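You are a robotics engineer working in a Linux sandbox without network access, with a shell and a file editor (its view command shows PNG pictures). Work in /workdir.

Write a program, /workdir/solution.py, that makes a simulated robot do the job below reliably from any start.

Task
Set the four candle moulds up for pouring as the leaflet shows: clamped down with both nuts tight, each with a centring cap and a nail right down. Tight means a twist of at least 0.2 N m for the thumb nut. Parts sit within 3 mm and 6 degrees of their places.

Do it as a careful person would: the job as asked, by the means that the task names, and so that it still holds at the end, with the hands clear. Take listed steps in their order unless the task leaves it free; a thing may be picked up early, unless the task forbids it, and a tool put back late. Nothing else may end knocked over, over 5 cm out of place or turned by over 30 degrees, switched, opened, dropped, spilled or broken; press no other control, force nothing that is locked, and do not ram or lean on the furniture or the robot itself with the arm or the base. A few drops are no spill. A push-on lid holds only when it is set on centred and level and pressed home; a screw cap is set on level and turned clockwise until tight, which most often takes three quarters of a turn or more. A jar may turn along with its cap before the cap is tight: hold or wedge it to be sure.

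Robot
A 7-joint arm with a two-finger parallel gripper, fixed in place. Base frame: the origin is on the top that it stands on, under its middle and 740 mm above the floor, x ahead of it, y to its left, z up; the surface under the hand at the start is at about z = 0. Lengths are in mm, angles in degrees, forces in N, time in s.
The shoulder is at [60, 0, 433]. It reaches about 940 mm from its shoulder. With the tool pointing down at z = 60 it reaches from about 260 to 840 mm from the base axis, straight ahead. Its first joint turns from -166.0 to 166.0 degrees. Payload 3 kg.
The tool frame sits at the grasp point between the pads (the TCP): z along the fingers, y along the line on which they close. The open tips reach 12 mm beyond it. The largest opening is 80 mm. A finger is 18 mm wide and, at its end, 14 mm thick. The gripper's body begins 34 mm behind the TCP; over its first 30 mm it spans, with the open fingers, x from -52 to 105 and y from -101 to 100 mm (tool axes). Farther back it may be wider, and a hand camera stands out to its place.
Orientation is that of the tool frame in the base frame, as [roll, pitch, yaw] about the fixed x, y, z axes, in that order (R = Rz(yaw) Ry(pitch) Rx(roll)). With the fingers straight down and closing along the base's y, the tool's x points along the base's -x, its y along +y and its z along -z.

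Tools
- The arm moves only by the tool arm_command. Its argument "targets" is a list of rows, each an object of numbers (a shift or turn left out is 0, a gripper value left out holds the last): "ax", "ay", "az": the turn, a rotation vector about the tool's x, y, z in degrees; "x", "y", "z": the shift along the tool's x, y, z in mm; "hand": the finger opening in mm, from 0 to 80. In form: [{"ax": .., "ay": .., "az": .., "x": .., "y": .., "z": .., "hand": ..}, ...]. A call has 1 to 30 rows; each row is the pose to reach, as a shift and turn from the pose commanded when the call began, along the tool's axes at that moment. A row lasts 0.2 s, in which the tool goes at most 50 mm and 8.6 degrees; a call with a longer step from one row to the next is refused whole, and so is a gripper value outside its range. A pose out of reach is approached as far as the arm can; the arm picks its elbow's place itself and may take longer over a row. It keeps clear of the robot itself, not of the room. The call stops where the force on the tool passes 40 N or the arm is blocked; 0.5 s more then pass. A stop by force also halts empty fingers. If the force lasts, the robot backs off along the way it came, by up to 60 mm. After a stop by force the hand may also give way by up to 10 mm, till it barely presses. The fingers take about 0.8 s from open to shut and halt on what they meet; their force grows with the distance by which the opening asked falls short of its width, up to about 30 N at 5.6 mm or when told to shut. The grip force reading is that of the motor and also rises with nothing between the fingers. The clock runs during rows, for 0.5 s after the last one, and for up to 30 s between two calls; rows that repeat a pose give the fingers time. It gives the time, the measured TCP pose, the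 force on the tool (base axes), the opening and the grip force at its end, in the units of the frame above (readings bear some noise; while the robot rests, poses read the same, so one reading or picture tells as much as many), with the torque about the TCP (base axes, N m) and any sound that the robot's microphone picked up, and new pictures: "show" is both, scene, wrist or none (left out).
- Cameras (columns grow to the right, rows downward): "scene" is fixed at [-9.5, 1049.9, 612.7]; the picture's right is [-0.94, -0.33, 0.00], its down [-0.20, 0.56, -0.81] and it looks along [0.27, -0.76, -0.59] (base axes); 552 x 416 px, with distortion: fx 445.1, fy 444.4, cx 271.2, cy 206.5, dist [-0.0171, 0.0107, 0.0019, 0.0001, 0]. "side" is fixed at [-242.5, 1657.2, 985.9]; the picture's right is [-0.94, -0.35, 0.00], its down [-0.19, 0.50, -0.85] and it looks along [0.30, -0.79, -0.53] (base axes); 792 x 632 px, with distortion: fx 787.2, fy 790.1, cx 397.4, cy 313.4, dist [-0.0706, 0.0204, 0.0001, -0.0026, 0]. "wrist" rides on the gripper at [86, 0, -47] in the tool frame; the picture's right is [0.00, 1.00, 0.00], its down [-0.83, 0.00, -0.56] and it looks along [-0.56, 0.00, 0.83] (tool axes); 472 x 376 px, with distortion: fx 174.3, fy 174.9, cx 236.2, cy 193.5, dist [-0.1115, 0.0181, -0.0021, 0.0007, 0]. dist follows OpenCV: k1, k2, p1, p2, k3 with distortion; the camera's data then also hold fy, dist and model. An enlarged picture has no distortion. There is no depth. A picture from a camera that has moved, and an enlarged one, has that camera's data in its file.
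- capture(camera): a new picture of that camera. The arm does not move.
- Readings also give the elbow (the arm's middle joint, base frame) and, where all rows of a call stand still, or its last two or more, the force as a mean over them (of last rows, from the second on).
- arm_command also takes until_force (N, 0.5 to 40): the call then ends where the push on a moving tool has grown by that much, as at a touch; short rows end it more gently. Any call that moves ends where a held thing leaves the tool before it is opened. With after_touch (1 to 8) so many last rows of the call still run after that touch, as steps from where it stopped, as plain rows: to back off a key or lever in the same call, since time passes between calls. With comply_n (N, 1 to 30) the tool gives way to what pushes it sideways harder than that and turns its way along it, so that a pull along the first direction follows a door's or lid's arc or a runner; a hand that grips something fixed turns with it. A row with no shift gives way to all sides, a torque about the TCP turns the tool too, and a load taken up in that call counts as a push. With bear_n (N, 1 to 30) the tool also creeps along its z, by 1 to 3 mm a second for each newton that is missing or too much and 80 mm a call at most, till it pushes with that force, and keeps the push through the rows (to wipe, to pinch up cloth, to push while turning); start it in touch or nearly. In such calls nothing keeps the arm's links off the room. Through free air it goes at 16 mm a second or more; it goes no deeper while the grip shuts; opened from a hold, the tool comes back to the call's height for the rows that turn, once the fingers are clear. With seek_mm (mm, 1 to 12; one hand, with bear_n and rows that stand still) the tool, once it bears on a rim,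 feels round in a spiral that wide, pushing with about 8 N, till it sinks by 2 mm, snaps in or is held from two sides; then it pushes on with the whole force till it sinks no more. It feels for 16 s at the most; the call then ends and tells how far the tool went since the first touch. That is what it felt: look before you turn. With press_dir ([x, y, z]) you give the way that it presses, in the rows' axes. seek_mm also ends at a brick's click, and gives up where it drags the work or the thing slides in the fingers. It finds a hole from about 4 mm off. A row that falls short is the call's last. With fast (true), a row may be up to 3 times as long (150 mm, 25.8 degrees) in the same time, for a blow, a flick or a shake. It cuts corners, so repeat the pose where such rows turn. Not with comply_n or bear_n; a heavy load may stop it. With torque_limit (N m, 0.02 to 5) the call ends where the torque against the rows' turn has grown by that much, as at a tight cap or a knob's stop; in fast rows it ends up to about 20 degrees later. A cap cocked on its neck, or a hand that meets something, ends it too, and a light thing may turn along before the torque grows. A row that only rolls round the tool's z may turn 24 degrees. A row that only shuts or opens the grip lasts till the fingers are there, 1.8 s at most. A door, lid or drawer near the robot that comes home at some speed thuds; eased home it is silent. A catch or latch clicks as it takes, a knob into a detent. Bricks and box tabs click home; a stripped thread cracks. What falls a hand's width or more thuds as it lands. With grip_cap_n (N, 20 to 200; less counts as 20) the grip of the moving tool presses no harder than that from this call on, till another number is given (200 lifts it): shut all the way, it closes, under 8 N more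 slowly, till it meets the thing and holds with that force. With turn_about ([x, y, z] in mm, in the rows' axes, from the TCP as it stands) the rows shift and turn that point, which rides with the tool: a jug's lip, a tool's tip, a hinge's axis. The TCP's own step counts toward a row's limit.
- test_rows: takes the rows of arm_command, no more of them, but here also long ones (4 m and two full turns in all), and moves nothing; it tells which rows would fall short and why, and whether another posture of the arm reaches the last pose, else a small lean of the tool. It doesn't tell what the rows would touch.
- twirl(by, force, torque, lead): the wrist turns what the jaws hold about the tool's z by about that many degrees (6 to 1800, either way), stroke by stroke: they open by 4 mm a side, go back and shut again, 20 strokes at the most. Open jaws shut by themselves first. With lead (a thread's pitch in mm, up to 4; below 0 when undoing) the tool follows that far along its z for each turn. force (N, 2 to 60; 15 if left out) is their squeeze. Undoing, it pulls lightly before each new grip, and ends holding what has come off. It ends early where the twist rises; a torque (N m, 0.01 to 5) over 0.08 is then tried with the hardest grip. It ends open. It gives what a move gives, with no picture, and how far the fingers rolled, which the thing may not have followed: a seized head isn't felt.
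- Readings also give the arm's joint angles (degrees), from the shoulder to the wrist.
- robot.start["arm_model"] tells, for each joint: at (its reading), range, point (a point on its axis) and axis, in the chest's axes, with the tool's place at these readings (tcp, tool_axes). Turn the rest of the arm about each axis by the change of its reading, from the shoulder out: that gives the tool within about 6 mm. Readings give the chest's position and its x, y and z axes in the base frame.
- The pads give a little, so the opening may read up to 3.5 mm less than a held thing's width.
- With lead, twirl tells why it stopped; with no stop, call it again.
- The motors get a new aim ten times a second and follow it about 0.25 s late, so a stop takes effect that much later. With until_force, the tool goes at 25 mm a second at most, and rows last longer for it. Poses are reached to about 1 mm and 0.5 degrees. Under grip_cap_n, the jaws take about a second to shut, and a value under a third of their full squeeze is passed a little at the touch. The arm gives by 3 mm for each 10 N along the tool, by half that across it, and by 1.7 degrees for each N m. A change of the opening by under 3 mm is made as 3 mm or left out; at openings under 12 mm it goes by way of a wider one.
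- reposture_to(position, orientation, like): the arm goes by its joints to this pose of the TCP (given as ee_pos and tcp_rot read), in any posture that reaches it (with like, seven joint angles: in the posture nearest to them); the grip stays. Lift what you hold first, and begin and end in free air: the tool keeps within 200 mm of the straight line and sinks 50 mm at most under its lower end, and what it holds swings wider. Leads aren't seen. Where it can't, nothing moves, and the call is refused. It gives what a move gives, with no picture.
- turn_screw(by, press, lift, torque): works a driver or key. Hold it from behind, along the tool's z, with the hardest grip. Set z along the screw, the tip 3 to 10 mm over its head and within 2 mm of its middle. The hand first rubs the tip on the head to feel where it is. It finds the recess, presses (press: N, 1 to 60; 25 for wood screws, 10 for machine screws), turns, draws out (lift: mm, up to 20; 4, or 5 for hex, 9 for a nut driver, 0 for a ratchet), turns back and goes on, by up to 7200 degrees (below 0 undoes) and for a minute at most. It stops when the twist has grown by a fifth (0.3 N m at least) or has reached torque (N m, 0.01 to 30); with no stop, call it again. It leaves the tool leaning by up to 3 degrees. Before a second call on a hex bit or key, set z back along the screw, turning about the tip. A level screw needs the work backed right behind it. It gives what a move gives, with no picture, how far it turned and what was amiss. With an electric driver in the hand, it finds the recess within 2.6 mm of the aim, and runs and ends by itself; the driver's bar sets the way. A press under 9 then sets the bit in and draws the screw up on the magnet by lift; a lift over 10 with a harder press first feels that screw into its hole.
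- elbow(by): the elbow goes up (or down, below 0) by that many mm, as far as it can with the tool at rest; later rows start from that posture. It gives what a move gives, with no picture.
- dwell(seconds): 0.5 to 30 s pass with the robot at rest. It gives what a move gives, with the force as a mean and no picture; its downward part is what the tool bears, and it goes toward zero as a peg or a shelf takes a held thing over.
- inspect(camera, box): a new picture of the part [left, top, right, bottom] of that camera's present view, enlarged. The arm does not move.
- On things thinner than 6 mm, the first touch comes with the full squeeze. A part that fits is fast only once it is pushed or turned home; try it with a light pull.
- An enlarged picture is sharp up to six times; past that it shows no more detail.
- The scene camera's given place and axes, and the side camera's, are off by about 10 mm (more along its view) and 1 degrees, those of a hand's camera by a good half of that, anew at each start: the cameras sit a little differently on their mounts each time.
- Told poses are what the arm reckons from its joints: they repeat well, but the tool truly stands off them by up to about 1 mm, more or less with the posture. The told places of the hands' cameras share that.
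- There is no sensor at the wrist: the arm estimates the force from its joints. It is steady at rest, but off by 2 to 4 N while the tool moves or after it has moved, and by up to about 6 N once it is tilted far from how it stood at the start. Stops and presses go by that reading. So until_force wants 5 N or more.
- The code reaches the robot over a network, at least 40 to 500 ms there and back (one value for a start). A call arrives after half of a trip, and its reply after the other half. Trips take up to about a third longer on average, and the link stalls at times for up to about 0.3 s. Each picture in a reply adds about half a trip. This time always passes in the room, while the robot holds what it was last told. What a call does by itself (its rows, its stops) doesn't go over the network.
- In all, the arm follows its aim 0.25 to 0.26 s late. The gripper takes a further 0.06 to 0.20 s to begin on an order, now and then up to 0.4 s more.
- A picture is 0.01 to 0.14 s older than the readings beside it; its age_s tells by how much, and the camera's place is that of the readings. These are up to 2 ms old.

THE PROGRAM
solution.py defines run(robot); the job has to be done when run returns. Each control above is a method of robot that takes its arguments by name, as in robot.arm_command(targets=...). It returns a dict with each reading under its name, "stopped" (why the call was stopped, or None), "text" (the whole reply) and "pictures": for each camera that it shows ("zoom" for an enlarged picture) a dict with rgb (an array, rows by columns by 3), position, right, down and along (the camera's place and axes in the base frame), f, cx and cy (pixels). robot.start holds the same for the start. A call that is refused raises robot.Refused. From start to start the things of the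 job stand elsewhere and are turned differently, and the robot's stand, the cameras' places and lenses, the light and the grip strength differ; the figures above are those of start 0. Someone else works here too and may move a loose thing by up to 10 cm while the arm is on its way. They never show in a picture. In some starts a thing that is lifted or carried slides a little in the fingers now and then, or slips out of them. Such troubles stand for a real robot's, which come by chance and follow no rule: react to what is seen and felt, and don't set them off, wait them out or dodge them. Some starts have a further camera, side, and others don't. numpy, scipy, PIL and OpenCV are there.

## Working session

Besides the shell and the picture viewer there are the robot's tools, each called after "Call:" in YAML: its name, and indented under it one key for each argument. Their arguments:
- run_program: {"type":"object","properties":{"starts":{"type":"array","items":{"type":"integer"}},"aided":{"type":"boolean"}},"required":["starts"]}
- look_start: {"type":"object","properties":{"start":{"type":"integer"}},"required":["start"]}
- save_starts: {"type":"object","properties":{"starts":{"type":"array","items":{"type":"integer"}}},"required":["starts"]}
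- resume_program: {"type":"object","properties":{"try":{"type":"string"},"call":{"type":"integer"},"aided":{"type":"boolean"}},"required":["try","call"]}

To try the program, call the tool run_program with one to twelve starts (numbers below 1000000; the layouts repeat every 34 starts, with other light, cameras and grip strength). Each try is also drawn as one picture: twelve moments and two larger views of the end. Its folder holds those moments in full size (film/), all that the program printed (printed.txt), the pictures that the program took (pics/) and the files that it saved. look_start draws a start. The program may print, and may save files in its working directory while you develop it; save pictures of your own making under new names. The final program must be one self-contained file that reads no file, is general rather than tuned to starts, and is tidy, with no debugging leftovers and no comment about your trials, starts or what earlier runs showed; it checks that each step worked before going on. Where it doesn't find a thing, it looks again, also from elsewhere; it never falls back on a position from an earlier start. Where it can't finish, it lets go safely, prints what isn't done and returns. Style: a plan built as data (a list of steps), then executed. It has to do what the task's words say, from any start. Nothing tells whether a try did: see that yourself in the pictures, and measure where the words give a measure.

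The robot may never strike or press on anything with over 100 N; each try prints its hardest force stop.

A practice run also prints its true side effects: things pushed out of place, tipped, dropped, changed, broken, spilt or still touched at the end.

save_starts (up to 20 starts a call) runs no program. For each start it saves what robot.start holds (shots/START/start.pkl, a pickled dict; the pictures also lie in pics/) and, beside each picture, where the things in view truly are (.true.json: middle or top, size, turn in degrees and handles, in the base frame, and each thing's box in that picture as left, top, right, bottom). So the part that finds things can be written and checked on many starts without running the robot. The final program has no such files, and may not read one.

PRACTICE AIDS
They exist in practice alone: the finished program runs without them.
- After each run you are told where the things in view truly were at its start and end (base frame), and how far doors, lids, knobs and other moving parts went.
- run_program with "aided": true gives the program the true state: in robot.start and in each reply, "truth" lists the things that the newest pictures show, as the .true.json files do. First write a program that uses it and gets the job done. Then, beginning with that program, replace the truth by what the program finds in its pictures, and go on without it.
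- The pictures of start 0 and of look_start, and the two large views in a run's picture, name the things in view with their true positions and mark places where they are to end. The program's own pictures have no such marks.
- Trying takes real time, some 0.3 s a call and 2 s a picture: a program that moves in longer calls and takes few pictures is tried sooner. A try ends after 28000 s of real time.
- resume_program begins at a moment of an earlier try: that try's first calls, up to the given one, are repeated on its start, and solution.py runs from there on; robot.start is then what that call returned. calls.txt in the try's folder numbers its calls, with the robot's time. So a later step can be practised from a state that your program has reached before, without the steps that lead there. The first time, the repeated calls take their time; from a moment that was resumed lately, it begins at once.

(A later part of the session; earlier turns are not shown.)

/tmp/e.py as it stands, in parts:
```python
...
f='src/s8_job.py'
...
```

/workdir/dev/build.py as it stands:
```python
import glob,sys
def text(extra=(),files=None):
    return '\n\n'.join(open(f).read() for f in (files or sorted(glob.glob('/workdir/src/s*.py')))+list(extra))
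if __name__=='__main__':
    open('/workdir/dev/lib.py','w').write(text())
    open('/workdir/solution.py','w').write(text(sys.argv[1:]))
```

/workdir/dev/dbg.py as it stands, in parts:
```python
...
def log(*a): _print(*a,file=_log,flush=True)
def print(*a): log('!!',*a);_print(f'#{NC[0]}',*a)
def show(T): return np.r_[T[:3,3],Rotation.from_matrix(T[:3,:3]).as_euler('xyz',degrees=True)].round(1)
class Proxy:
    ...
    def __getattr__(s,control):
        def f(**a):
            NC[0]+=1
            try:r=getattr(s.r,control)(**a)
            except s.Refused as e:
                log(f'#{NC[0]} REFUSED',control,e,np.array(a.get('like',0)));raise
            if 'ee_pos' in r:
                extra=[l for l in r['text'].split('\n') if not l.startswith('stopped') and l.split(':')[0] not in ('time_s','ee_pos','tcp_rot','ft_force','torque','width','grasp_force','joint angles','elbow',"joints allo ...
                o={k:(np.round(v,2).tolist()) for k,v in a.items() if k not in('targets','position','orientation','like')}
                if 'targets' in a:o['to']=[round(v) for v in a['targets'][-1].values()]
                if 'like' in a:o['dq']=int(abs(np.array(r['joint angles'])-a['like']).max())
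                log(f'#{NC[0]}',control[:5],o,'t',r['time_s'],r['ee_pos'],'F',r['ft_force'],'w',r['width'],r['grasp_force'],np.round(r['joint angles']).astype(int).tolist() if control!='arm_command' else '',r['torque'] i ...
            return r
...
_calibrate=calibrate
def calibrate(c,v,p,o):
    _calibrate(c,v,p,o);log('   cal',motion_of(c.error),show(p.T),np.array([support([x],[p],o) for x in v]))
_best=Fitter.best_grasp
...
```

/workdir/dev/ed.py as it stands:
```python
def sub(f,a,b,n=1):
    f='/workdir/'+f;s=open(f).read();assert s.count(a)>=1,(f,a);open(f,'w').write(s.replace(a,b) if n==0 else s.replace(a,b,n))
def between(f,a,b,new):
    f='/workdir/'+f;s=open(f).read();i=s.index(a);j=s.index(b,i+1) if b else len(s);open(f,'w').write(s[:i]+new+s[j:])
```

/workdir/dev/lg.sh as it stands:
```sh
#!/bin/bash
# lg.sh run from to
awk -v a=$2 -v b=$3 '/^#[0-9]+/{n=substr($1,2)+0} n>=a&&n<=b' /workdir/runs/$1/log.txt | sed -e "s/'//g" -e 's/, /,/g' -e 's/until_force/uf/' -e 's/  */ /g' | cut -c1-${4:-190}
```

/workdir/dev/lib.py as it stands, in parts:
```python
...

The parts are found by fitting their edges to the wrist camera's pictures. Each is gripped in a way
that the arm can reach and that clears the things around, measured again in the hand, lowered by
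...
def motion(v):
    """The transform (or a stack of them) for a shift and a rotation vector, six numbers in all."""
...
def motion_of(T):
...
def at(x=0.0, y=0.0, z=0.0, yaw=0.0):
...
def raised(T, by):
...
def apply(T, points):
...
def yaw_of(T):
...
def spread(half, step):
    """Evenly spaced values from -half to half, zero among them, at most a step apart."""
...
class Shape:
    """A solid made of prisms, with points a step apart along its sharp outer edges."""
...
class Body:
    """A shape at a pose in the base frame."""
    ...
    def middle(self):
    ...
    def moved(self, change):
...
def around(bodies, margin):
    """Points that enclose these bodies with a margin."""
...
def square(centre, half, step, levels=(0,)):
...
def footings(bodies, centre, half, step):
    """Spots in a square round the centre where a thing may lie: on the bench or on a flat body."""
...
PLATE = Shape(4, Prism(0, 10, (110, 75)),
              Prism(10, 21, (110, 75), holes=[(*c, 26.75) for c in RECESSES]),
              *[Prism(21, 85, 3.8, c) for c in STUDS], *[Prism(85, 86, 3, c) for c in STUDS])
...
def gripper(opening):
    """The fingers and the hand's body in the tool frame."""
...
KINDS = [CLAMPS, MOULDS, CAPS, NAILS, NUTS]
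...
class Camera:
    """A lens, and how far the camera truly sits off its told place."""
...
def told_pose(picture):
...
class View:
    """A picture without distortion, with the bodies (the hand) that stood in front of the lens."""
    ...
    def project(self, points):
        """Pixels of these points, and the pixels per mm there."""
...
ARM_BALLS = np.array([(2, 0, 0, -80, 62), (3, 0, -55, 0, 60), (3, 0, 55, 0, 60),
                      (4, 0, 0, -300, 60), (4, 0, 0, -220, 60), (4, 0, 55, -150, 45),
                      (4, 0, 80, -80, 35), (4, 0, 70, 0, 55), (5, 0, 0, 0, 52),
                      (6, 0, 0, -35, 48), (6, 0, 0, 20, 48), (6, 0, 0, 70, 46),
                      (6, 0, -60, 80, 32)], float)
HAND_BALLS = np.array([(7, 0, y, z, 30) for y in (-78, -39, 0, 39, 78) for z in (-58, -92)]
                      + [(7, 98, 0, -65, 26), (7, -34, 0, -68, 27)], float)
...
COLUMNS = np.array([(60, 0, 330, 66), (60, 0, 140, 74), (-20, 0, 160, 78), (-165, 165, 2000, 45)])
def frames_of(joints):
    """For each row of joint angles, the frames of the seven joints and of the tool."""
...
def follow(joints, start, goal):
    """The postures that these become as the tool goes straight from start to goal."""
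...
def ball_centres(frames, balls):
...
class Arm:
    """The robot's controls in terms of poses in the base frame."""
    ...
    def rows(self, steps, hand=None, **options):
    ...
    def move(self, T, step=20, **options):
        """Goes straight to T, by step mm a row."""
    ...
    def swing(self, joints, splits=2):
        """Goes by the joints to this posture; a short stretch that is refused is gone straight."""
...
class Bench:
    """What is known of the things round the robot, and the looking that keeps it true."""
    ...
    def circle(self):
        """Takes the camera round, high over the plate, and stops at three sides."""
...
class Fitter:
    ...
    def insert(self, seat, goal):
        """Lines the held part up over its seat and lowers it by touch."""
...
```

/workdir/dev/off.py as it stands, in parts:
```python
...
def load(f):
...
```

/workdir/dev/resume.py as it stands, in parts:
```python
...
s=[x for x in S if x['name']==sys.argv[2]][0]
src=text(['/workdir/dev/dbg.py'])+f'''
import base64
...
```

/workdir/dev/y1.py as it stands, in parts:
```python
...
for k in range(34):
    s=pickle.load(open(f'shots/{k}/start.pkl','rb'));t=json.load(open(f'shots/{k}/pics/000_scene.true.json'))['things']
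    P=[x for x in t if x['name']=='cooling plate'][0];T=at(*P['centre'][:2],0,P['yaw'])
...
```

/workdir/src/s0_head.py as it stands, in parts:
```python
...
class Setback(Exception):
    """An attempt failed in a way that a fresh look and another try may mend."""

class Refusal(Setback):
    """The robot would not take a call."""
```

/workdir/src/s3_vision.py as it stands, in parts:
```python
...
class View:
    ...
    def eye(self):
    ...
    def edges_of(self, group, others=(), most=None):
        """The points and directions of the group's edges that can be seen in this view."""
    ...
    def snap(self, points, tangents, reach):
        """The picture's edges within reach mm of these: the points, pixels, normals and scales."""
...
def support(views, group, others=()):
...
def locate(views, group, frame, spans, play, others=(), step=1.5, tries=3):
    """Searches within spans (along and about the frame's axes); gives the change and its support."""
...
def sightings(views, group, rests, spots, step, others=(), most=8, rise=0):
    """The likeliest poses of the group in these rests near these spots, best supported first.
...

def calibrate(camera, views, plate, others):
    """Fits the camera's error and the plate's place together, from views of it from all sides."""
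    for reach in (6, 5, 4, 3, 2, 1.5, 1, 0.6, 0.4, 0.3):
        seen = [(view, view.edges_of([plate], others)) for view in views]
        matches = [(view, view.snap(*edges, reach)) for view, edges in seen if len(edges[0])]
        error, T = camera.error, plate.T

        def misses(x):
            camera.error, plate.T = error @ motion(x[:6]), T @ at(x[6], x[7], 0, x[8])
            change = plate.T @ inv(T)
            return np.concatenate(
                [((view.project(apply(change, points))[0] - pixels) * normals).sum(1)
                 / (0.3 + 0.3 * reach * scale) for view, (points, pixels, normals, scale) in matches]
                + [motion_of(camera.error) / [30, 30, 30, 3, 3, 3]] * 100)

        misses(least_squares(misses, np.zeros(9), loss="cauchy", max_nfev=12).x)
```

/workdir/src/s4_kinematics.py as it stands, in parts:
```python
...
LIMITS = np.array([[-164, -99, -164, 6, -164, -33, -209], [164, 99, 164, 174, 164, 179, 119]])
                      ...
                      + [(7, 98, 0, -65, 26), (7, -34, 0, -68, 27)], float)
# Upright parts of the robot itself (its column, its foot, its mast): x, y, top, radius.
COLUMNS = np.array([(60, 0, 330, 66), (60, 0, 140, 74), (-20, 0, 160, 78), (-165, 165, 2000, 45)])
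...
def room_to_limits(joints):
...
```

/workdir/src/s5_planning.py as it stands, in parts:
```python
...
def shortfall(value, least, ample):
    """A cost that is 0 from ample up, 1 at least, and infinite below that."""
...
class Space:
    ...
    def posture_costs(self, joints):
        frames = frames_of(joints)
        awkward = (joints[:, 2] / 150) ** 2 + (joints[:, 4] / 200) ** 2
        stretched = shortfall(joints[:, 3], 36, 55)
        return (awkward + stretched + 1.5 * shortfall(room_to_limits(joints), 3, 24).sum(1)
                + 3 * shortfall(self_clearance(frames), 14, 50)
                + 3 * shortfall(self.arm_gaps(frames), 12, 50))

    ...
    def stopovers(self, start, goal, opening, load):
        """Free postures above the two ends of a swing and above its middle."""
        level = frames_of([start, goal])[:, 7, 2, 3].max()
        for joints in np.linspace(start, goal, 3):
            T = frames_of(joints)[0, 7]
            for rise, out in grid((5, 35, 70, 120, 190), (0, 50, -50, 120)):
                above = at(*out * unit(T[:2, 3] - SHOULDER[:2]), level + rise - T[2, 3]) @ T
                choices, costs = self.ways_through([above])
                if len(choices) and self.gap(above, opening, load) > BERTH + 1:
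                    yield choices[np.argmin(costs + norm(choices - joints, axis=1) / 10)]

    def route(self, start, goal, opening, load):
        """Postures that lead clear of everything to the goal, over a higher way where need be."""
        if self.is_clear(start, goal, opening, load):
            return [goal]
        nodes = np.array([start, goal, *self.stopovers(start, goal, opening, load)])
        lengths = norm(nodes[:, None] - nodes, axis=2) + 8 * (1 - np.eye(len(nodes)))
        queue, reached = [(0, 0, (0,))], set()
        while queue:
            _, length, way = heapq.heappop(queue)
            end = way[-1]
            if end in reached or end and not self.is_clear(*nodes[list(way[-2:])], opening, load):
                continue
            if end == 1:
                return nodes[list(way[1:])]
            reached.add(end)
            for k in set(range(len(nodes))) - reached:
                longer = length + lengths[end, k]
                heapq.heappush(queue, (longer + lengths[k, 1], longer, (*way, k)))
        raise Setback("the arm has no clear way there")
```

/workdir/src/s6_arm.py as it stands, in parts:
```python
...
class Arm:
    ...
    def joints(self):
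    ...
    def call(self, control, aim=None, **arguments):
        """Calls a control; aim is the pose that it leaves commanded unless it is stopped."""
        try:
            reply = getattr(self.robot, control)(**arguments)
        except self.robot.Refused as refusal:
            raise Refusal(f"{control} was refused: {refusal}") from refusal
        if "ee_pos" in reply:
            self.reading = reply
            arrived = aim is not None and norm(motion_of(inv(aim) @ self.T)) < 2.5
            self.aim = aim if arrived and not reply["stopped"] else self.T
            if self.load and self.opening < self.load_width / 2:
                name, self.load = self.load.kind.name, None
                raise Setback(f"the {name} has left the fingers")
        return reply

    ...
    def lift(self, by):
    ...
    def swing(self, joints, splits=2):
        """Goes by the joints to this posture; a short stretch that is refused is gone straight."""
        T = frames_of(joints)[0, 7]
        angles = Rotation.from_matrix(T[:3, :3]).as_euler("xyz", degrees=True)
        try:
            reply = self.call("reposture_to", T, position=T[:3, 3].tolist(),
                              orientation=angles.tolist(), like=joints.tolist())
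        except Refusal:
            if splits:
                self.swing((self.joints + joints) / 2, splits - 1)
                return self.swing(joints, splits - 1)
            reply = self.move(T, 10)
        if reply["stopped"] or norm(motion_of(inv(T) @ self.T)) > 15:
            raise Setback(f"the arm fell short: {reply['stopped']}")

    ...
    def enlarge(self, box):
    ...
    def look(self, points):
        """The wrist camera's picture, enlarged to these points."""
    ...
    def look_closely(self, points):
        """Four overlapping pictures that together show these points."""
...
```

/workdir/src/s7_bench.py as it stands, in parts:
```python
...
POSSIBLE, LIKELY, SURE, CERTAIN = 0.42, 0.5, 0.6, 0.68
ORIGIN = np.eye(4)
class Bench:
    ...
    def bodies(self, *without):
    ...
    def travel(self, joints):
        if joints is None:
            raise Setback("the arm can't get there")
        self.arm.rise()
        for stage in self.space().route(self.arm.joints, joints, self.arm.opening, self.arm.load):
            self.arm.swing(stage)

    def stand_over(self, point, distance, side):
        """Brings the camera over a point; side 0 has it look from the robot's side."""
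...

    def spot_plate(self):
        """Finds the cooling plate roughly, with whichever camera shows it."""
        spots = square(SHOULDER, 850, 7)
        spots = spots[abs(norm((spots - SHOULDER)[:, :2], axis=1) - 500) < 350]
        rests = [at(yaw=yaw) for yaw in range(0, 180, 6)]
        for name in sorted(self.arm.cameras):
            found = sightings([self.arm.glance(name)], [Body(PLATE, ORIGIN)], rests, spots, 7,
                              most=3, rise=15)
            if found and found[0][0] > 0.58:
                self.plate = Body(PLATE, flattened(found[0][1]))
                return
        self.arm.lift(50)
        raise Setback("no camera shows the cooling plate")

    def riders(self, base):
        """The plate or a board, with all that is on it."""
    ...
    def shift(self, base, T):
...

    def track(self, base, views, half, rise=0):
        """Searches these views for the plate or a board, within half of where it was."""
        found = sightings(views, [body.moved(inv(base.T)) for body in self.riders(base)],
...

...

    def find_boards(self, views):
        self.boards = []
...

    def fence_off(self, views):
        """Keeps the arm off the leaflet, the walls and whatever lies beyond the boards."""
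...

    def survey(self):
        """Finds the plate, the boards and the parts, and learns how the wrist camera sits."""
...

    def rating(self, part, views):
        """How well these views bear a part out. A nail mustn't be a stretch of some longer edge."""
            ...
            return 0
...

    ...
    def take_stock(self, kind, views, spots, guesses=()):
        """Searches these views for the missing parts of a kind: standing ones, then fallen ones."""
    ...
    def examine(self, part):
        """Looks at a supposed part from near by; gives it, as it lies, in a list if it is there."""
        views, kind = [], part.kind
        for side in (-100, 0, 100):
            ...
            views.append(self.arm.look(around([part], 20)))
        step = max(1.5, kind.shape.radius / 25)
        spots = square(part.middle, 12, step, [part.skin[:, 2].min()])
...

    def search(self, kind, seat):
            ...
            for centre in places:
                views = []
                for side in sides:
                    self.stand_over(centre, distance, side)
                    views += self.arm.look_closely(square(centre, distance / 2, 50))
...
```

View /workdir/my/s2_11.png

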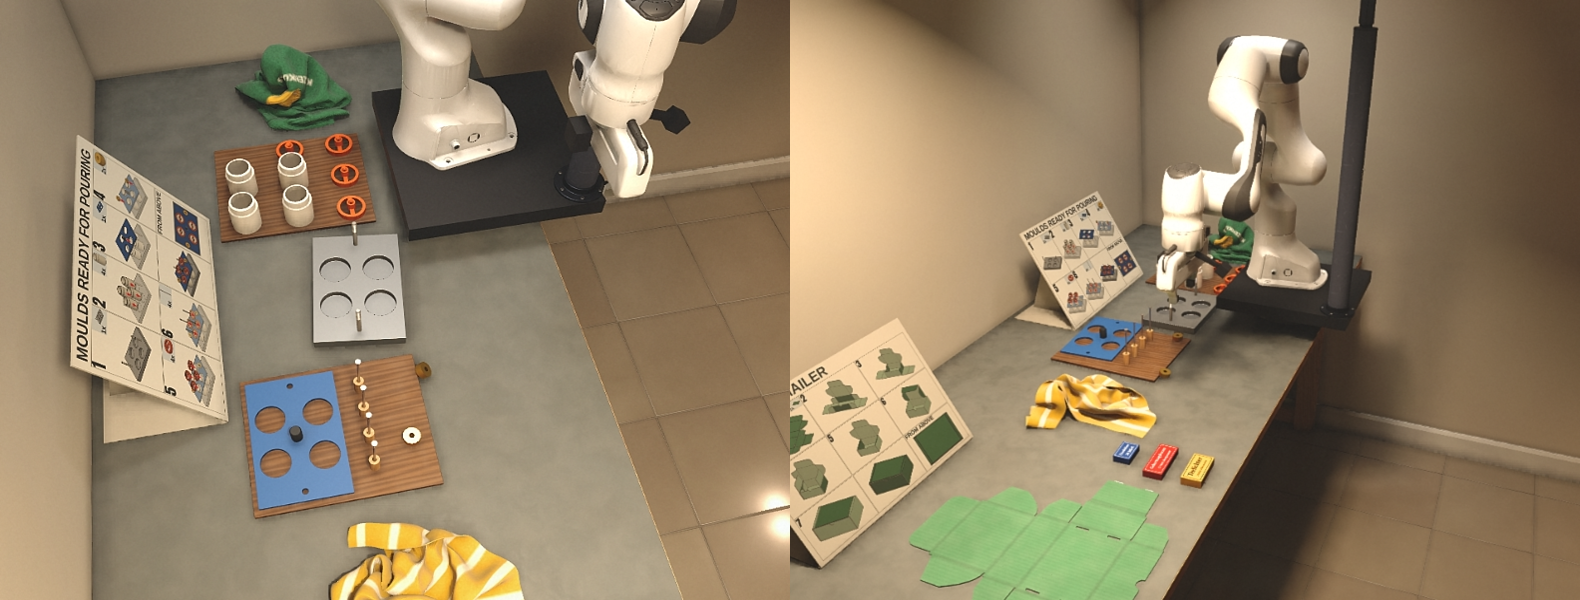

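```bash
cd /workdir && export OMP_NUM_THREADS=1 OPENBLAS_NUM_THREADS=1 && cat > dev/y2.py <<'E'
from off import *
ims=[]
for k in range(34):
    s=pickle.load(open(f'shots/{k}/start.pkl','rb'));p=s['pictures'].get('side') or s['pictures']['scene']
    v=View(p,Camera(p));im=v.rgb[:,:,::-1].copy()
    u=v.project(np.array([[-165,165,z] for z in (100,200,300,400,500.)]))[0]
    for a in u:cv2.circle(im,tuple(map(int,a)),2,(0,255,0),-1)
    c=u[2];M=np.array([[.62,0,85-c[0]*.62],[0,.62,100-c[1]*.62]]);im=cv2.warpAffine(im,M,(170,200));cv2.putText(im,str(k),(2,15),0,.5,(0,255,255),1);ims.append(im)
ims+=[ims[0]*0]*2
cv2.imwrite('my/masts.png',np.vstack([np.hstack(ims[i:i+9]) for i in range(0,36,9)]))
E
python3 dev/y2.py
```

```text
(no output)
```

View /workdir/my/masts.png

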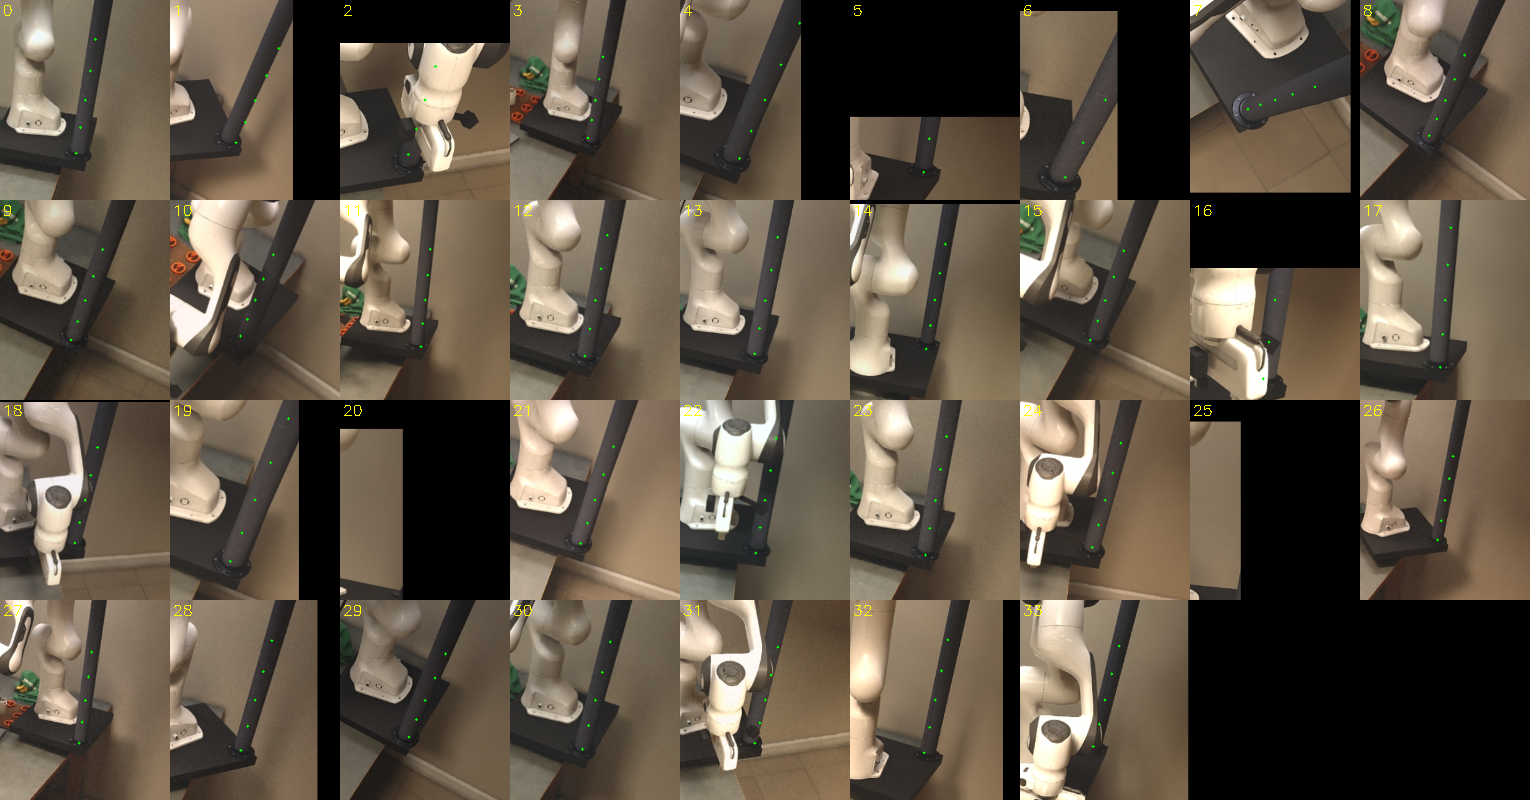

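```bash
cd /workdir && export OMP_NUM_THREADS=1 OPENBLAS_NUM_THREADS=1 && cat > dev/y3.py <<'E'
from off import *
def brk(q):
    frames=frames_of(q);balls = np.vstack([ARM_BALLS, HAND_BALLS])
    centres, radii = ball_centres(frames, balls), balls[:, 4]
    gaps = [np.hypot(norm(centres[..., :2] - (x, y), axis=2), np.maximum(centres[..., 2] - top, 0)) - radius for x, y, top, radius in COLUMNS]
    shoulder = np.array([(0, 0, 62, 0, 62), (0, 0, 0, 0, 62), (0, 0, -62, 0, 62),(0, 0, -45, -65, 62), (1, 0, 45, 65, 62)], float)
    for centre, radius in zip(ball_centres(frames, shoulder).transpose(1, 0, 2), shoulder[:, 4]):
        gaps.append(norm(centres - centre[:, None], axis=2) - radius)
    G=(np.array(gaps)-radii)[:,0];i=np.argsort(G.ravel())[:4]
    return [(int(a),int(b),int(G[a,b])) for a,b in zip(*np.unravel_index(i,G.shape))]
for q in ([54,-52,61,156,49,66,77],[127,17,-24,128,12,37,94],[58,-17,48,150,18,43,92],[83,0,-76,163,-90,4,52]):print(q,brk(q))
for q,z in (([108,12,-84,163,-143,-20,3],170),([108,11,-83,163,-146,-19,-24],166)):
    T=frames_of(q)[0,7];q2=follow(q,T,raised(T,z-T[2,3]))[0];print(q2.round(),brk(q),brk(q2))
E
python3 dev/y3.py; dev/lg.sh 016_start17 90 112 200 | grep -v 'sight\|let_go' | cut -c1-175
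```

```text
[54, -52, 61, 156, 49, 66, 77] [(3, 6, -38), (3, 5, -35), (3, 7, -10), (3, 8, -3)]
[127, 17, -24, 128, 12, 37, 94] [(3, 2, -1), (8, 0, 52), (3, 3, 56), (3, 4, 87)]
[58, -17, 48, 150, 18, 43, 92] [(3, 5, -6), (3, 4, 17), (3, 6, 24), (3, 3, 29)]
[83, 0, -76, 163, -90, 4, 52] [(6, 6, 20), (6, 7, 37), (7, 7, 47), (6, 5, 47)]
[  86.   13.  -65.  165. -132.  -15.  -12.] [(6, 9, 38), (7, 22, 43), (6, 10, 47), (8, 0, 52)] [(6, 6, 36), (6, 7, 47), (8, 0, 52), (7, 7, 54)]
[  82.   12.  -61.  165. -132.  -14.  -42.] [(6, 9, 35), (6, 10, 44), (7, 10, 51), (8, 0, 52)] [(6, 6, 36), (6, 7, 47), (7, 7, 52), (8, 0, 52)]
#90 arm_c {uf: 9,to: [0,0,66,0,0,0]} t 198.2 [404.4,-31.3,74.8] F [-0.9,-1.6,1.7] w 57.5 0.1 
#91 arm_c {to: [0,0,0,0,0,0,0]} t 200.0 [404.6,-31.0,74.2] F [-1.6,-1.2,0.2] w 44.2 41.8 
#92 arm_c {to: [0,0,-119,0,0,0]} t 201.9 [404.5,-30.4,193.1] F [0.4,-2.1,-3.1] w 44.2 41.6 
#93 REFUSED reposture_to it found no way there; nothing moved [ 115.58 10.75 -84.65 163.32 -145.02 -18.89 -9. ]
#94 repos {dq: 5} t 205.7 [372.8,145.0,193.8] F [0.9,-2.3,-1.2] w 44.2 42.1 [75,4,-62,164,-76,-1,41] 
#95 REFUSED reposture_to it found no way there; nothing moved [ 115.58 10.75 -84.65 163.32 -145.02 -18.89 -9. ]
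#96 REFUSED reposture_to it found no way there; nothing moved [ 95.09 7.57 -73.42 163.66 -110.76 -10.15 15.8 ]
#97 arm_c {to: [33,92,-16,-6,-5,-68]} t 207.7 [342.8,157.5,192.3] F [1.2,0.8,-0.8] w 44.2 41.8 stopped in row 5: the arm was blocked (arm near the robots body) 
!! fit mould 2: the arm fell short: stopped in row 5: the arm was blocked (arm near the robots body); the commanded pose is now the measured one
#98 arm_c {to: [-1,-1,-5,0,0,0]} t 209.4 [342.4,157.3,191.7] F [1.3,0.9,-0.3] w 44.2 41.3 stopped in row 1: the arm was blocked (arm near the robots body) 
!! fit mould 2: the hand was stopped on its way up
#99 arm_c {to: [-1,-1,-6,0,0,0]} t 211.1 [342.4,157.3,191.7] F [1.2,0.9,-0.2] w 44.2 41.7 stopped in row 1: the arm was blocked (arm near the robots body) 
!! fit mould 2: the hand was stopped on its way up
#100 arm_c {to: [-1,-1,-6,0,0,0]} t 212.8 [342.4,157.3,191.7] F [1.3,1.0,-0.2] w 44.2 41.0 stopped in row 1: the arm was blocked (arm near the robots body) 
!! fit mould 2: the hand was stopped on its way up
#101 arm_c {to: [-1,-1,-6,0,0,0]} t 214.6 [342.4,157.3,191.8] F [0.3,0.3,-1.5] w 44.2 41.5 stopped in row 1: the arm was blocked (arm near the robots body) 
!! fit mould 2: the hand was stopped on its way up
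#102 arm_c {to: [-1,-1,-5,0,0,0]} t 216.4 [342.4,157.3,191.8] F [0.3,0.3,-1.5] w 44.2 41.8 stopped in row 1: the arm was blocked (arm near the robots body) 
!! fit mould 2: the hand was stopped on its way up
#103 arm_c {to: [-1,-1,-5,0,0,0]} t 218.1 [342.4,157.3,191.9] F [0.3,0.3,-1.4] w 44.2 41.6 stopped in row 1: the arm was blocked (arm near the robots body) 
!! fit mould 2: the hand was stopped on its way up
== let go #103
#104 arm_c {to: [-1,-1,-5,0,0,0]} t 219.8 [342.3,157.4,191.9] F [0.3,-0.2,-1.6] w 44.2 42.0 stopped in row 1: the arm was blocked (arm near the robots body) 
#105 arm_c {uf: 6,to: [23,39,186,0,0,0]} t 225.8 [342.4,157.5,68.5] F [0.6,-2.6,0.8] w 44.2 41.8 stopped in row 21: touch 
#106 arm_c {to: [0,0,0,0,0,0,54]} t 227.1 [342.4,157.5,68.5] F [0.9,-2.7,0.8] w 54.3 0.1 
#107 arm_c {to: [-5,-9,-44,0,0,0]} t 228.4 [341.5,157.3,113.5] F [-0.8,-2.0,1.4] w 54.1 0.1 
!! let go: the mould isnt seen where it was let go
#109 arm_c {to: [-4,-6,-34,0,0,0]} t 229.9 [340.7,157.0,148.6] F [-0.3,1.1,0.5] w 54.1 0.0 
!! Not done: fit mould 2,fit mould 3,fit mould 4,check the moulds,make room round the plate,fit clamp plate,fit nut 1,fit nut 2,run nut 2 down,run nut 1 down,tighten nut 1,tig
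```

```bash
cd /workdir && grep 'cand nail' runs/016_start12/log.txt | awk '$4==3' | awk '{print $3,$7,$8,$9,$10,$11,$12}' | sort -k2 -r | head -12; grep -c 'cand nail' runs/016_start12/log.txt; dev/lg.sh 016_start12 1570 1620 170 | grep -v repos
```

```text
#59 0.73 [276 585 59] 0; 0.14
#530 0.73 [275 540 58] 1; 0.00
#791 0.59 [486 100 7] 87; 
#759 0.55 [337 112 -11] 90; 
#613 0.54 [485 309 9] 89; 
#651 0.54 [484 411 10] 89; 
#634 0.54 [272 495 59] 1; 
#1289 0.49 [318 113 -6] 90; 
#850 0.47 [485 209 9] 89; 
#1424 0.46 [484 309 10] 84; 
#479 0.46 [166 206 33] 86; 
#1483 0.45 [483 422 14] 46; 0.37
179
 cand nail #1579 8 0 1s 0.18 [274 290 61] 0; 0.00 [288 586 59] 0; 0.00 [283 542 56] 0; 0.00 [279 495 54] 0; 0.00 [276 446 63] 4;
 cand nail #1579 8 6 83s 0.55 [618 192 19] 86; 0.48 [616 462 23] 76; 0.43 [620 330 17] 87; 0.42 [618 290 19] 86; 0.37 [552 290 3] 92;
!! fit nail 3: the arm cant get there
 cand nail #1589 8 0 1s 0.73 [277 448 57] 0; 0.00 [271 287 61] 0; 0.00 [285 580 56] 0; 0.00 [282 535 56] 0; 0.00 [280 492 61] 0;
 grasp nail [277. 448. 57.] tilt 0 120 14s (lean 0,[0.0,0.0,89.5,180.0,0.0,0.0],3.7,0.0,1.4)
#1592 arm_c {to: [0,0,0,0,0,0,17]} t 4695.7 [276.9,448.5,141.9] F [1.1,-1.5,-2.1] w 16.8 0.1 
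 sight #1593 0.87 [-5.3 3.2 -0. 0.1 -0.7 0. ] [272.8 451.2 7.5 0.8 -0.3 -94. ]
#1594 arm_c {uf: 9,to: [-3,6,45,1,0,0]} t 4698.6 [271.5,451.9,97.0] F [0.2,-0.4,-1.4] w 16.8 0.0 
#1595 arm_c {to: [0,0,0,0,0,0,0]} t 4699.9 [271.5,451.8,97.1] F [0.3,-0.5,-1.3] w 3.8 30.5 
#1596 arm_c {to: [1,-2,-121,0,0,0]} t 4701.9 [272.2,451.1,217.4] F [1.1,0.2,-2.4] w 3.8 31.1 
 sight_load #1598 0.79 [ 0.8 0. -0.1 0.1 0.1 0. ] [ 274.7 290.1 128. 0. -0.4 -104.4]
 sight_assembly #1598 0.80 [ 0.2 -0.1 -0.1 0. 0. -0. ] [237.8 252. -0.1 0. 0. 90.7]
#1599 arm_c {uf: 9,to: [1,0,16,0,0,0]} t 4708.3 [274.3,288.5,201.2] F [0.7,0.5,-1.4] w 3.8 31.0 
 sight_load #1600 0.75 [ 1.1 -0. -0.3 0. 0.1 0. ] [ 274.9 290.5 111.3 0. 0.1 -104.4]
 sight_assembly #1600 0.81 [ 0.1 -0.1 0.2 0. 0. -0. ] [237.6 252. 0.2 0. 0. 90.6]
#1601 arm_c {uf: 9,to: [1,0,13,0,0,0]} t 4710.2 [273.9,287.2,188.9] F [1.2,0.8,-1.5] w 3.8 30.8 
#1602 arm_c {uf: 7,to: [0,0,79,0,0,0]} t 4716.9 [274.2,288.1,111.0] F [1.3,4.0,0.4] w 3.8 31.0 
#1603 arm_c {to: [0,0,0,0,0,0,14]} t 4718.5 [274.2,288.1,110.9] F [1.0,-0.5,-1.2] w 13.8 0.1 
#1604 arm_c {to: [-1,0,-46,0,0,0]} t 4719.7 [273.8,288.4,156.1] F [1.1,-0.3,-0.9] w 13.8 0.1 
 let_go #1605 0.80 [ 1.5 2.7 -2.8 1.7 -0.8 0. ] [ 276.5 293.6 11.3 0.4 1.9 -104.4]
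 grasp nail [276. 292. 61.] tilt 1 120 9s (lean 1,[-0.3,0.1,96.5,180.0,0.0,0.0],3.7,0.0,3.5)
#1607 arm_c {to: [0,0,0,0,0,0,17]} t 4731.5 [275.6,290.8,152.7] F [0.1,-1.1,0.2] w 16.8 0.1 
 sight #1608 0.80 [-0.2 0.1 0. 0.2 0.2 0. ] [ 276. 293.8 11.3 0.1 2. -104.4]
#1609 arm_c {uf: 9,to: [2,0,45,0,0,0]} t 4734.2 [275.4,291.2,108.0] F [1.5,-1.2,0.2] w 16.8 0.2 
#1610 arm_c {to: [0,0,0,0,0,0,0]} t 4735.4 [275.1,290.8,107.6] F [0.8,-1.2,0.5] w 7.3 31.0 
#1611 arm_c {to: [0,0,0,0,0,0,17]} t 4736.7 [275.1,290.8,107.5] F [0.8,-1.2,0.3] w 16.3 0.1 
!! fit nail 3: the fingers didnt close on the nail
 grasp nail [276. 292. 61.] tilt 2 120 9s (lean 2,[-0.4,0.0,96.5,180.0,0.0,30.0],3.7,0.0,3.6)
#1612 arm_c {to: [-1,0,-33,0,0,0]} t 4746.7 [275.0,291.0,140.2] F [1.0,-0.4,-1.3] w 16.3 0.0 
 sight #1614 0.83 [-2. -0.7 0.1 -0.2 1.4 0. ] [ 272.8 292.9 11.4 -1.2 1.4 -104.4]
#1615 arm_c {uf: 9,to: [2,2,45,-1,0,0]} t 4750.9 [274.1,290.3,107.9] F [0.3,0.7,-1.7] w 16.3 0.1 
#1616 arm_c {to: [0,0,0,0,0,0,0]} t 4752.1 [274.1,290.3,108.0] F [0.3,0.9,-1.4] w 7.6 30.7 
#1617 arm_c {to: [0,0,0,0,0,0,17]} t 4753.3 [274.1,290.3,108.0] F [0.4,0.7,-1.7] w 16.6 0.1 
!! fit nail 3: the fingers didnt close on the nail
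== fit nail 4 #1617
 grasp nail [486. 100. 7.] tilt 87 120 0s None
!! fit nail 4: no nail was found that the hand can take
 grasp nail [486. 100. 7.] tilt 87 120 0s None
!! fit nail 4: no nail was found that the hand can take
 grasp nail [486. 100. 7.] tilt 87 120 0s None
!! fit nail 4: no nail was found that the hand can take
 grasp nail [486. 100. 7.] tilt 87 120 0s None
!! fit nail 4: no nail was found that the hand can take
 grasp nail [486. 100. 7.] tilt 87 120 0s None
!! fit nail 4: no nail was found that the hand can take
 grasp nail [486. 100. 7.] tilt 87 120 0s None
!! fit nail 4: no nail was found that the hand can take
 grasp nail [486. 100. 7.] tilt 87 120 0s None
!! fit nail 4: no nail was found that the hand can take
 grasp nail [486. 100. 7.] tilt 87 120 0s None
!! fit nail 4: no nail was found that the hand can take
== let go #1617
#1618 arm_c {to: [-1,0,-33,0,0,0]} t 4755.2 [274.1,290.2,140.3] F [0.8,-0.9,-0.8] w 16.6 0.1 
!! Not done: fit nail 4,press nail 1 home,press nail 2 home,press nail 3 home,press nail 4 home,check the set-up
```

```bash
cd /workdir && export OMP_NUM_THREADS=1 OPENBLAS_NUM_THREADS=1 && cp -r src dev/src_016 && cat > /tmp/e1.py <<'E'
import sys;sys.path.insert(0,'/workdir/dev')
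from ed import *
between('src/s3_vision.py','def calibrate(',None,'''def calibrate(camera, plate, sights, others):
    """Fits the camera's error and the plate's place together.

    sights are views of the plate from all sides, each with the pose at which it shows the plate.
    """
    for reach, loss in [(1.5, "linear"), *((r, "cauchy") for r in (4, 3, 2, 1.5, 1, 0.6, 0.4, 0.3))]:
        error, start, matches = camera.error, plate.T, []
        for view, T in sights:
            points, tangents = view.edges_of([Body(plate.shape, T)], others)
            if len(points):
                points, pixels, normals, scale = view.snap(points, tangents, reach)
                weights = normals / (0.3 + 0.3 * reach * scale[:, None])
                matches.append((view, apply(inv(T), points), pixels, weights))

        def misses(x):
            camera.error, plate.T = error @ motion(x[:6]), start @ at(x[6], x[7], 0, x[8])
            return np.concatenate(
                [((view.project(apply(plate.T, points))[0] - pixels) * weights).sum(1)
                 for view, points, pixels, weights in matches]
                + [motion_of(camera.error) / [30, 30, 30, 3, 3, 3]] * 100)

        misses(least_squares(misses, np.zeros(9), loss=loss, max_nfev=12).x)
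        sights = [(view, plate.T) for view, _ in sights]
''')
sub('src/s0_head.py','''class Refusal(Setback):
    """The robot would not take a call."""
''','''class NoWay(Setback):
    """The arm can't make a move; it hasn't begun it."""
''')
sub('src/s6_arm.py','Refusal(f','NoWay(f');sub('src/s6_arm.py','except Refusal:','except NoWay:')
sub('src/s5_planning.py','raise Setback("the arm has no clear way there")','raise NoWay("the arm has no clear way there")')
sub('src/s7_bench.py','''raise Setback("the arm can't get there")''','''raise NoWay("the arm can't get there")''')
# kinematics
sub('src/s4_kinematics.py','''# Upright parts''','''SHOULDER_BALLS = np.array([(0, 0, 65, 0, 78), (0, 0, 0, 0, 62), (0, 0, -65, 0, 78),
                           (0, 0, -45, -65, 70), (1, 0, 45, 65, 62)], float)
# Upright parts''')
between('src/s4_kinematics.py','    shoulder = np.array(','        gaps.append','''    shoulder = ball_centres(frames, SHOULDER_BALLS).transpose(1, 0, 2)
    for centre, radius in zip(shoulder, SHOULDER_BALLS[:, 4]):
''')
between('src/s5_planning.py','        awkward = ','                + 3 * shortfall(self_clearance','''        awkward = ((np.minimum(joints[:, 1], 0) / 70) ** 2 + (joints[:, 2] / 110) ** 2
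                   + (joints[:, 4] / 150) ** 2)
        stretched = shortfall(joints[:, 3], 36, 55)
        flipped = np.interp(abs(joints[:, 4]), (55, 95), (0, 3.5))
        return (awkward + stretched + flipped
                + 1.5 * shortfall(room_to_limits(joints), 3, 24).sum(1)
''')
sub('src/s5_planning.py','''        """Free postures above the two ends of a swing and above its middle."""
''','''        """Postures beside the start of a swing, and above its two ends and its middle."""
        yield from (start + turn * np.eye(7)[0] for turn in (-25, 25)
                    if abs(start[0] + turn) < LIMITS[1, 0])
''')
# bench
between('src/s7_bench.py','    def track(','    def find_boards','''    def trace(self, base, views, half, rise=0):
        """Where these views show the plate or a board, within half of where it was, if they do."""
        found = sightings(views, [body.moved(inv(base.T)) for body in self.riders(base)],
                          [at(yaw=yaw_of(base.T) + yaw) for yaw in spread(60, 3)],
                          square(base.middle, half, 5), 5, self.fixtures, most=4, rise=rise)
        return [T for share, T in found[:1] if share > POSSIBLE]

    def circle(self):
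        """Takes the camera round, high over the plate, and stops at three sides."""
        for side in (-110, 0, 110):
            yield from self.tour(apply(self.plate.T, (side / 2, 0, 0)), 400, [side])

    def review(self):
        """Finds the plate and the boards again, as someone may have moved them."""
        bases = [self.plate, *self.boards]
        views = [[self.arm.look(around([base], 100)) for base in bases] for _ in self.circle()]
        for base, its_views in zip(bases, zip(*views)):
            for T in self.trace(base, its_views, 130):
                self.shift(base, T)

''')
sub('src/s7_bench.py','''    def spot_plate(self):''','''    def tour(self, point, distance, sides):
        """Stops the camera over a point at each of these sides that the arm can get to."""
        for side in sides:
            with suppress(NoWay):
                self.stand_over(point, distance, side)
                yield

    def spot_plate(self):''')
between('src/s7_bench.py','    def survey(self):','    def rating(','''    def align(self, sights, least):
        """Fits the wrist camera to these sights of the plate, and checks that they then agree."""
        calibrate(self.arm.camera, self.plate, sights, self.fixtures)
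        if support([view for view, _ in sights], [self.plate], self.fixtures) < least:
            self.arm.camera.error = ORIGIN
            raise Setback("the pictures of the cooling plate don't agree")

    def survey(self):
        """Finds the plate, the boards and the parts, and learns how the wrist camera sits."""
        arm, wide, close, tiles = self.arm, [], [], []
        self.plate, self.boards, self.fences, self.loose = None, [], [], []
        arm.lift(max(330 - arm.T[2, 3], 1))
        self.spot_plate()
        for _ in self.circle():
            wide.append(arm.enlarge([0, 0, *arm.camera.size]))
            close.append(arm.look(around([self.plate], 50)))
        sights = [(view, T) for view in close for T in self.trace(self.plate, [view], 80, rise=10)]
        if len(sights) < 2:
            raise Setback("the cooling plate isn't where it seemed to be")
        self.align(sights, SURE)
        self.find_boards(wide)
        self.fence_off(wide)
        for _ in self.tour(self.plate.T[:3, 3], 215, (120, 0, -120)):
            close.append(arm.look(around([self.plate], 10)))
        for board, sides in zip(self.boards, ((-70, 70), (70, -70))):
            for _ in self.tour(board.T[:3, 3], 330, sides):
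                close.append(arm.look(around([self.plate], 10)))
                tiles += arm.look_closely(around([board], 35))
        self.align([(view, self.plate.T) for view in close], CERTAIN)
        for board in self.boards:
            change, share = locate(tiles, [board], board.T, [12, 12, 0, 0, 0, 3], [3, 3, 0, 0, 0, 1],
                                   self.fixtures, step=3)
            if share < POSSIBLE:
                raise Setback("a board of parts isn't where it seemed to be")
            board.T = change @ board.T
        spots = np.vstack([footings(self.bodies(), board.middle, 190, 3) for board in self.boards])
        for kind in KINDS:
            self.take_stock(kind, tiles, spots)

''')
between('src/s7_bench.py','        views, kind = [], part.kind','        step = max(1.5','''        kind = part.kind
        views = [self.arm.look(around([part], 20))
                 for _ in self.tour(part.middle, 170 + kind.shape.radius, (-100, 0, 100))]
''')
between('src/s7_bench.py','                views = []\n                for side in sides:\n                    self.stand_over(centre','                area =','''                views = [view for _ in self.tour(centre, distance, sides)
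                         for view in self.arm.look_closely(square(centre, distance / 2, 50))]
''')
sub('dev/dbg.py','''def calibrate(c,v,p,o):
    _calibrate(c,v,p,o);log('   cal',motion_of(c.error),show(p.T),np.array([support([x],[p],o) for x in v]))''','''def calibrate(c,p,v,o):
    _calibrate(c,p,v,o);log('   cal',motion_of(c.error),show(p.T),np.array([support([x],[p],o) for x,_ in v]))''')
sub('dev/dbg.py'," if control!='arm_command' else ''","")
E
python3 /tmp/e1.py && python3 dev/build.py dev/dbg.py && ls runs/016_start3/pics | head -20 && cat runs/016_start3/pics/002*.json | head -50 | tr -d ' \n'; head -12 runs/016_start3/log.txt | cut -c1-200
```

```text
000_scene.json
000_scene.png
000_side.json
000_side.png
000_wrist.json
000_wrist.png
002_scene.json
002_scene.png
005_zoom.json
005_zoom.png
006_zoom.json
006_zoom.png
008_zoom.json
008_zoom.png
009_zoom.json
009_zoom.png
012_zoom.json
012_zoom.png
013_zoom.json
013_zoom.png
{"position":[-216.3,1088.7,914.6],"right":[-0.8593,-0.5115,0.0],"down":[-0.3426,0.5756,-0.7425],"along":[0.3798,-0.638,-0.6699],"f":552.7,"cx":271.2,"cy":206.5,"fy":551.8,"dist":[-0.0171,0.0107,0.0019,0.0001,0],"model":"radial","age_s":0.074}== find the parts #0
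#1 arm_c {'to': [0, 0, -45, 0, 0, 0]} t 1.2 [481.6, 173.6, 330.3] F [0.3, 1.4, -0.7] w 80.1 0.0    
   sightings PLATE 3s 0.79 [290 244] 165; 0.44 [414 490] 88; 0.34 [ 291 -250] 105;
#3 repos {'dq': 0} t 7.4 [326.6, 278.7, 327.4] F [0.7, 2.7, 0.2] w 80.1 0.1 [16, -22, 32, 156, 16, 44, 105]   
#6 repos {'dq': 3} t 11.1 [314.4, 269.6, 330.3] F [-0.1, 1.8, 1.2] w 80.1 0.0 [48, -14, -2, 148, 0, 61, 0]   
#9 repos {'dq': 0} t 14.2 [286.5, 244.9, 328.0] F [0.4, 0.7, 0.1] w 80.1 0.1 [114, -72, -68, 159, -63, 80, -71]   
   sightings PLATE 1s 0.33 [268 260] 166; 0.30 [268 262] 165; 0.14 [345 240] 166;
   cal [-1.81  5.92 -2.26  0.17 -0.18 -0.36] [289.5 244.4   0.    0.    0.  166.3] [0.05 0.14 0.15]
!! find the parts: the cooling plate isn't where it seemed to be
#12 arm_c {'to': [0, 0, -2, 0, 0, 0]} t 16.6 [286.6, 244.7, 329.7] F [0.2, 0.5, 0.3] w 80.1 0.0    
   sightings PLATE 3s 0.76 [290 244] 165; 0.45 [413 490] 88; 0.31 [ -17 -145] 95;
#14 repos {'dq': 3} t 23.9 [326.2, 279.1, 327.6] F [-1.2, 1.2, 0.2] w 80.1 0.1 [126, -80, -74, 149, -71, 89, -192]   
```

```bash
cd /workdir && export OMP_NUM_THREADS=1 OPENBLAS_NUM_THREADS=1 && cat >> dev/off.py <<'E'
class Rob:
    class Refused(Exception):pass
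    def __init__(s,k):s.start=pickle.load(open(f'/workdir/shots/{k%34}/start.pkl','rb'))
def pic(f,arm,opening=80):
    d=json.load(open(f[:-4]+'.json'));d['rgb']=cv2.imread(f)[:,:,::-1]
    return View(d,arm.camera,[Body(Shape(30,*gripper(opening)),told_pose(d)@inv(arm.mount))])
E
cat > dev/y4.py <<'E'
from off import *
for run,k in (('016_start3',3),('016_start12',12),('016_start11',11),('016_start17',17),('016_start6',6),('015_start1',1)):
    arm=Arm(Rob(k));b=Bench(arm);fs=sorted(glob.glob(f'runs/{run}/pics/*_zoom.png'),key=lambda f:int(f.split('/')[-1].split('_')[0]))[:6]
    P=[x for x in json.load(open(f'shots/{k}/pics/000_scene.true.json'))['things'] if x['name']=='cooling plate'][0]
    b.plate=Body(PLATE,at(P['centre'][0]+20,P['centre'][1]-20,0,P['yaw']+1))
    V=[pic(f,arm) for f in fs];close=V[1::2];t=time.time()
    sights=[(v,T) for v in close for T in b.trace(b.plate,[v],80,rise=10)]
    print(k,[show(T)[[0,1,2,5]].round().tolist() for _,T in sights])
    calibrate(arm.camera,b.plate,sights,b.fixtures)
    print('  ',motion_of(arm.camera.error),show(b.plate.T)[[0,1,5]],P['centre'],P['yaw'],np.array([support([v],[b.plate],b.fixtures) for v in close]),round(time.time()-t))
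    print('  ',[l[:100] for l in open(f'runs/{run}/log.txt') if 'cal ' in l][-1].strip())
E
python3 dev/y4.py
```

```text
3 [[274.0, 267.0, -2.0, -14.0], [264.0, 261.0, 1.0, -14.0], [274.0, 255.0, -1.0, -14.0]]
   [-1.38  1.02  1.05 -0.49 -0.45 -0.35] [270.83 260.85 -13.71] [271.0, 260.0, 43.0] -14.0 [0.88 0.92 0.87] 1
   cal [-1.4   1.97  1.81 -0.55  0.39 -0.01] [288.6 250.2   0.    0.    0.  166.4] [0.03 0.14 0.24]
12 [[249.0, 258.0, -4.0, -87.0], [235.0, 257.0, -3.0, -87.0], [242.0, 245.0, -3.0, -87.0]]
   [-4.72  1.72 -2.72 -0.18 -0.42 -0.28] [242.32 253.53 -86.95] [242.0, 253.0, 43.0] -87.0 [0.91 0.92 0.82] 1
   cal [-4.72  1.17 -2.3  -0.23 -0.43 -0.21] [242.2 253.6   0.    0.    0.   93. ] [0.79 0.91 0.82 0
11 [[261.0, 163.0, 7.0, -90.0], [262.0, 158.0, 9.0, -90.0], [265.0, 159.0, 9.0, -90.0]]
   [ 2.53 -1.34  9.01  0.19 -0.09 -0.66] [262.29 158.75 -89.63] [262.0, 158.0, 43.0] -90.0 [0.78 0.9  0.82] 1
   cal [ 3.22 -1.73  9.42  0.16 -0.25 -0.5 ] [262.3 158.6   0.    0.    0.   90.1] [0.78 0.9  0.79 0
17 [[248.0, 168.0, -4.0, -99.0], [251.0, 166.0, -3.0, -99.0], [252.0, 173.0, -4.0, -99.0]]
   [ 0.79  6.24 -2.06  0.46  0.63 -0.9 ] [250.58 169.5  -97.97] [250.0, 169.0, 43.0] -98.0 [0.8  0.91 0.77] 1
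   cal [ 1.37  5.72 -1.81  0.44  0.48 -0.54] [250.1 169.5   0.    0.    0.   81.7] [0.73 0.92 0.75 0
6 [[236.0, 247.0, 8.0, -91.0], [238.0, 244.0, 9.0, -92.0], [241.0, 245.0, 9.0, -91.0]]
   [ 1.52  1.1   9.89  0.51 -0.03 -0.15] [237.77 244.81 -91.39] [239.0, 245.0, 43.0] -91.0 [0.92 0.92 0.82] 1
   cal [ 0.67 -0.22 10.33  0.32  0.06 -0.02] [238.  244.9   0.    0.    0.   88.5] [0.91 0.92 0.8  0
1 [[436.0, 92.0, -1.0, -134.0], [433.0, 86.0, -1.0, -134.0], [438.0, 85.0, -1.0, -134.0]]
   [-0.25  2.93  1.78 -0.07  0.23 -0.22] [ 435.92   87.63 -133.38] [436.0, 89.0, 43.0] -133.0 [0.9  0.9  0.82] 1
   cal [-1.13  2.27  2.23 -0.14  0.34 -0.14] [435.9  87.9   0.    0.    0.   46.6] [0.9  0.88 0.81 0
```

```bash
cd /workdir && export OMP_NUM_THREADS=1 OPENBLAS_NUM_THREADS=1 && python3 - <<'E'
import pickle,numpy as np,sys
sys.path.insert(0,'dev')
from lib import *
o=[]
for k in range(34):
    s=pickle.load(open(f'shots/{k}/start.pkl','rb'));o.append([*s['chest position'],*(frames_of(s['joint angles'])[0,7,:3,3]-s['ee_pos'])])
print(np.min(o,0).round(1),np.max(o,0).round(1))
E
cat > dev/exp1.py <<'E'
def run(robot):
    arm=Arm(Proxy(robot))
    def go(q):
        try:arm.swing(np.array(q,float))
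        except Setback as e:log('setback',e)
    def call(*a,**k):
        try:arm.call(*a,**k)
        except Setback as e:log('setback',e)
    go([20,-5,0,150,0,35,20])
    go([98,11,-90,165,-50,-1,51])
    T0=arm.T
    arm.move(frames_of([103,11,-87,164,-97,-10,20])[0,7],10)
    log('back');arm.move(T0,10)
    arm.move(frames_of([103,11,-87,164,-97,-10,20])[0,7],10)
    log('elbow');call('elbow',by=20);arm.move(raised(arm.T,20));call('elbow',by=-20);arm.move(raised(arm.T,20))
    log('out');arm.move(at(30,10,0)@arm.T);arm.move(raised(arm.T,40))
    log('null')
    for q in ([20,-5,0,150,0,35,20],[60,-8,-40,155,-10,30,20],[-30,-8,50,155,10,30,20],[70,20,-30,125,15,38,20]):
        go(q);arm.move(raised(arm.T,-60));arm.move(raised(arm.T,60));arm.rows(np.zeros((10,6)));arm.move(arm.T@at(yaw=60))
E
python3 dev/build.py dev/dbg.py dev/exp1.py
```

```text
[-2.000e-01 -2.000e-01  4.328e+02 -7.000e-01 -7.000e-01 -9.000e-01] [3.000e-01 1.000e-01 4.333e+02 6.000e-01 5.000e-01 5.000e-01]
```

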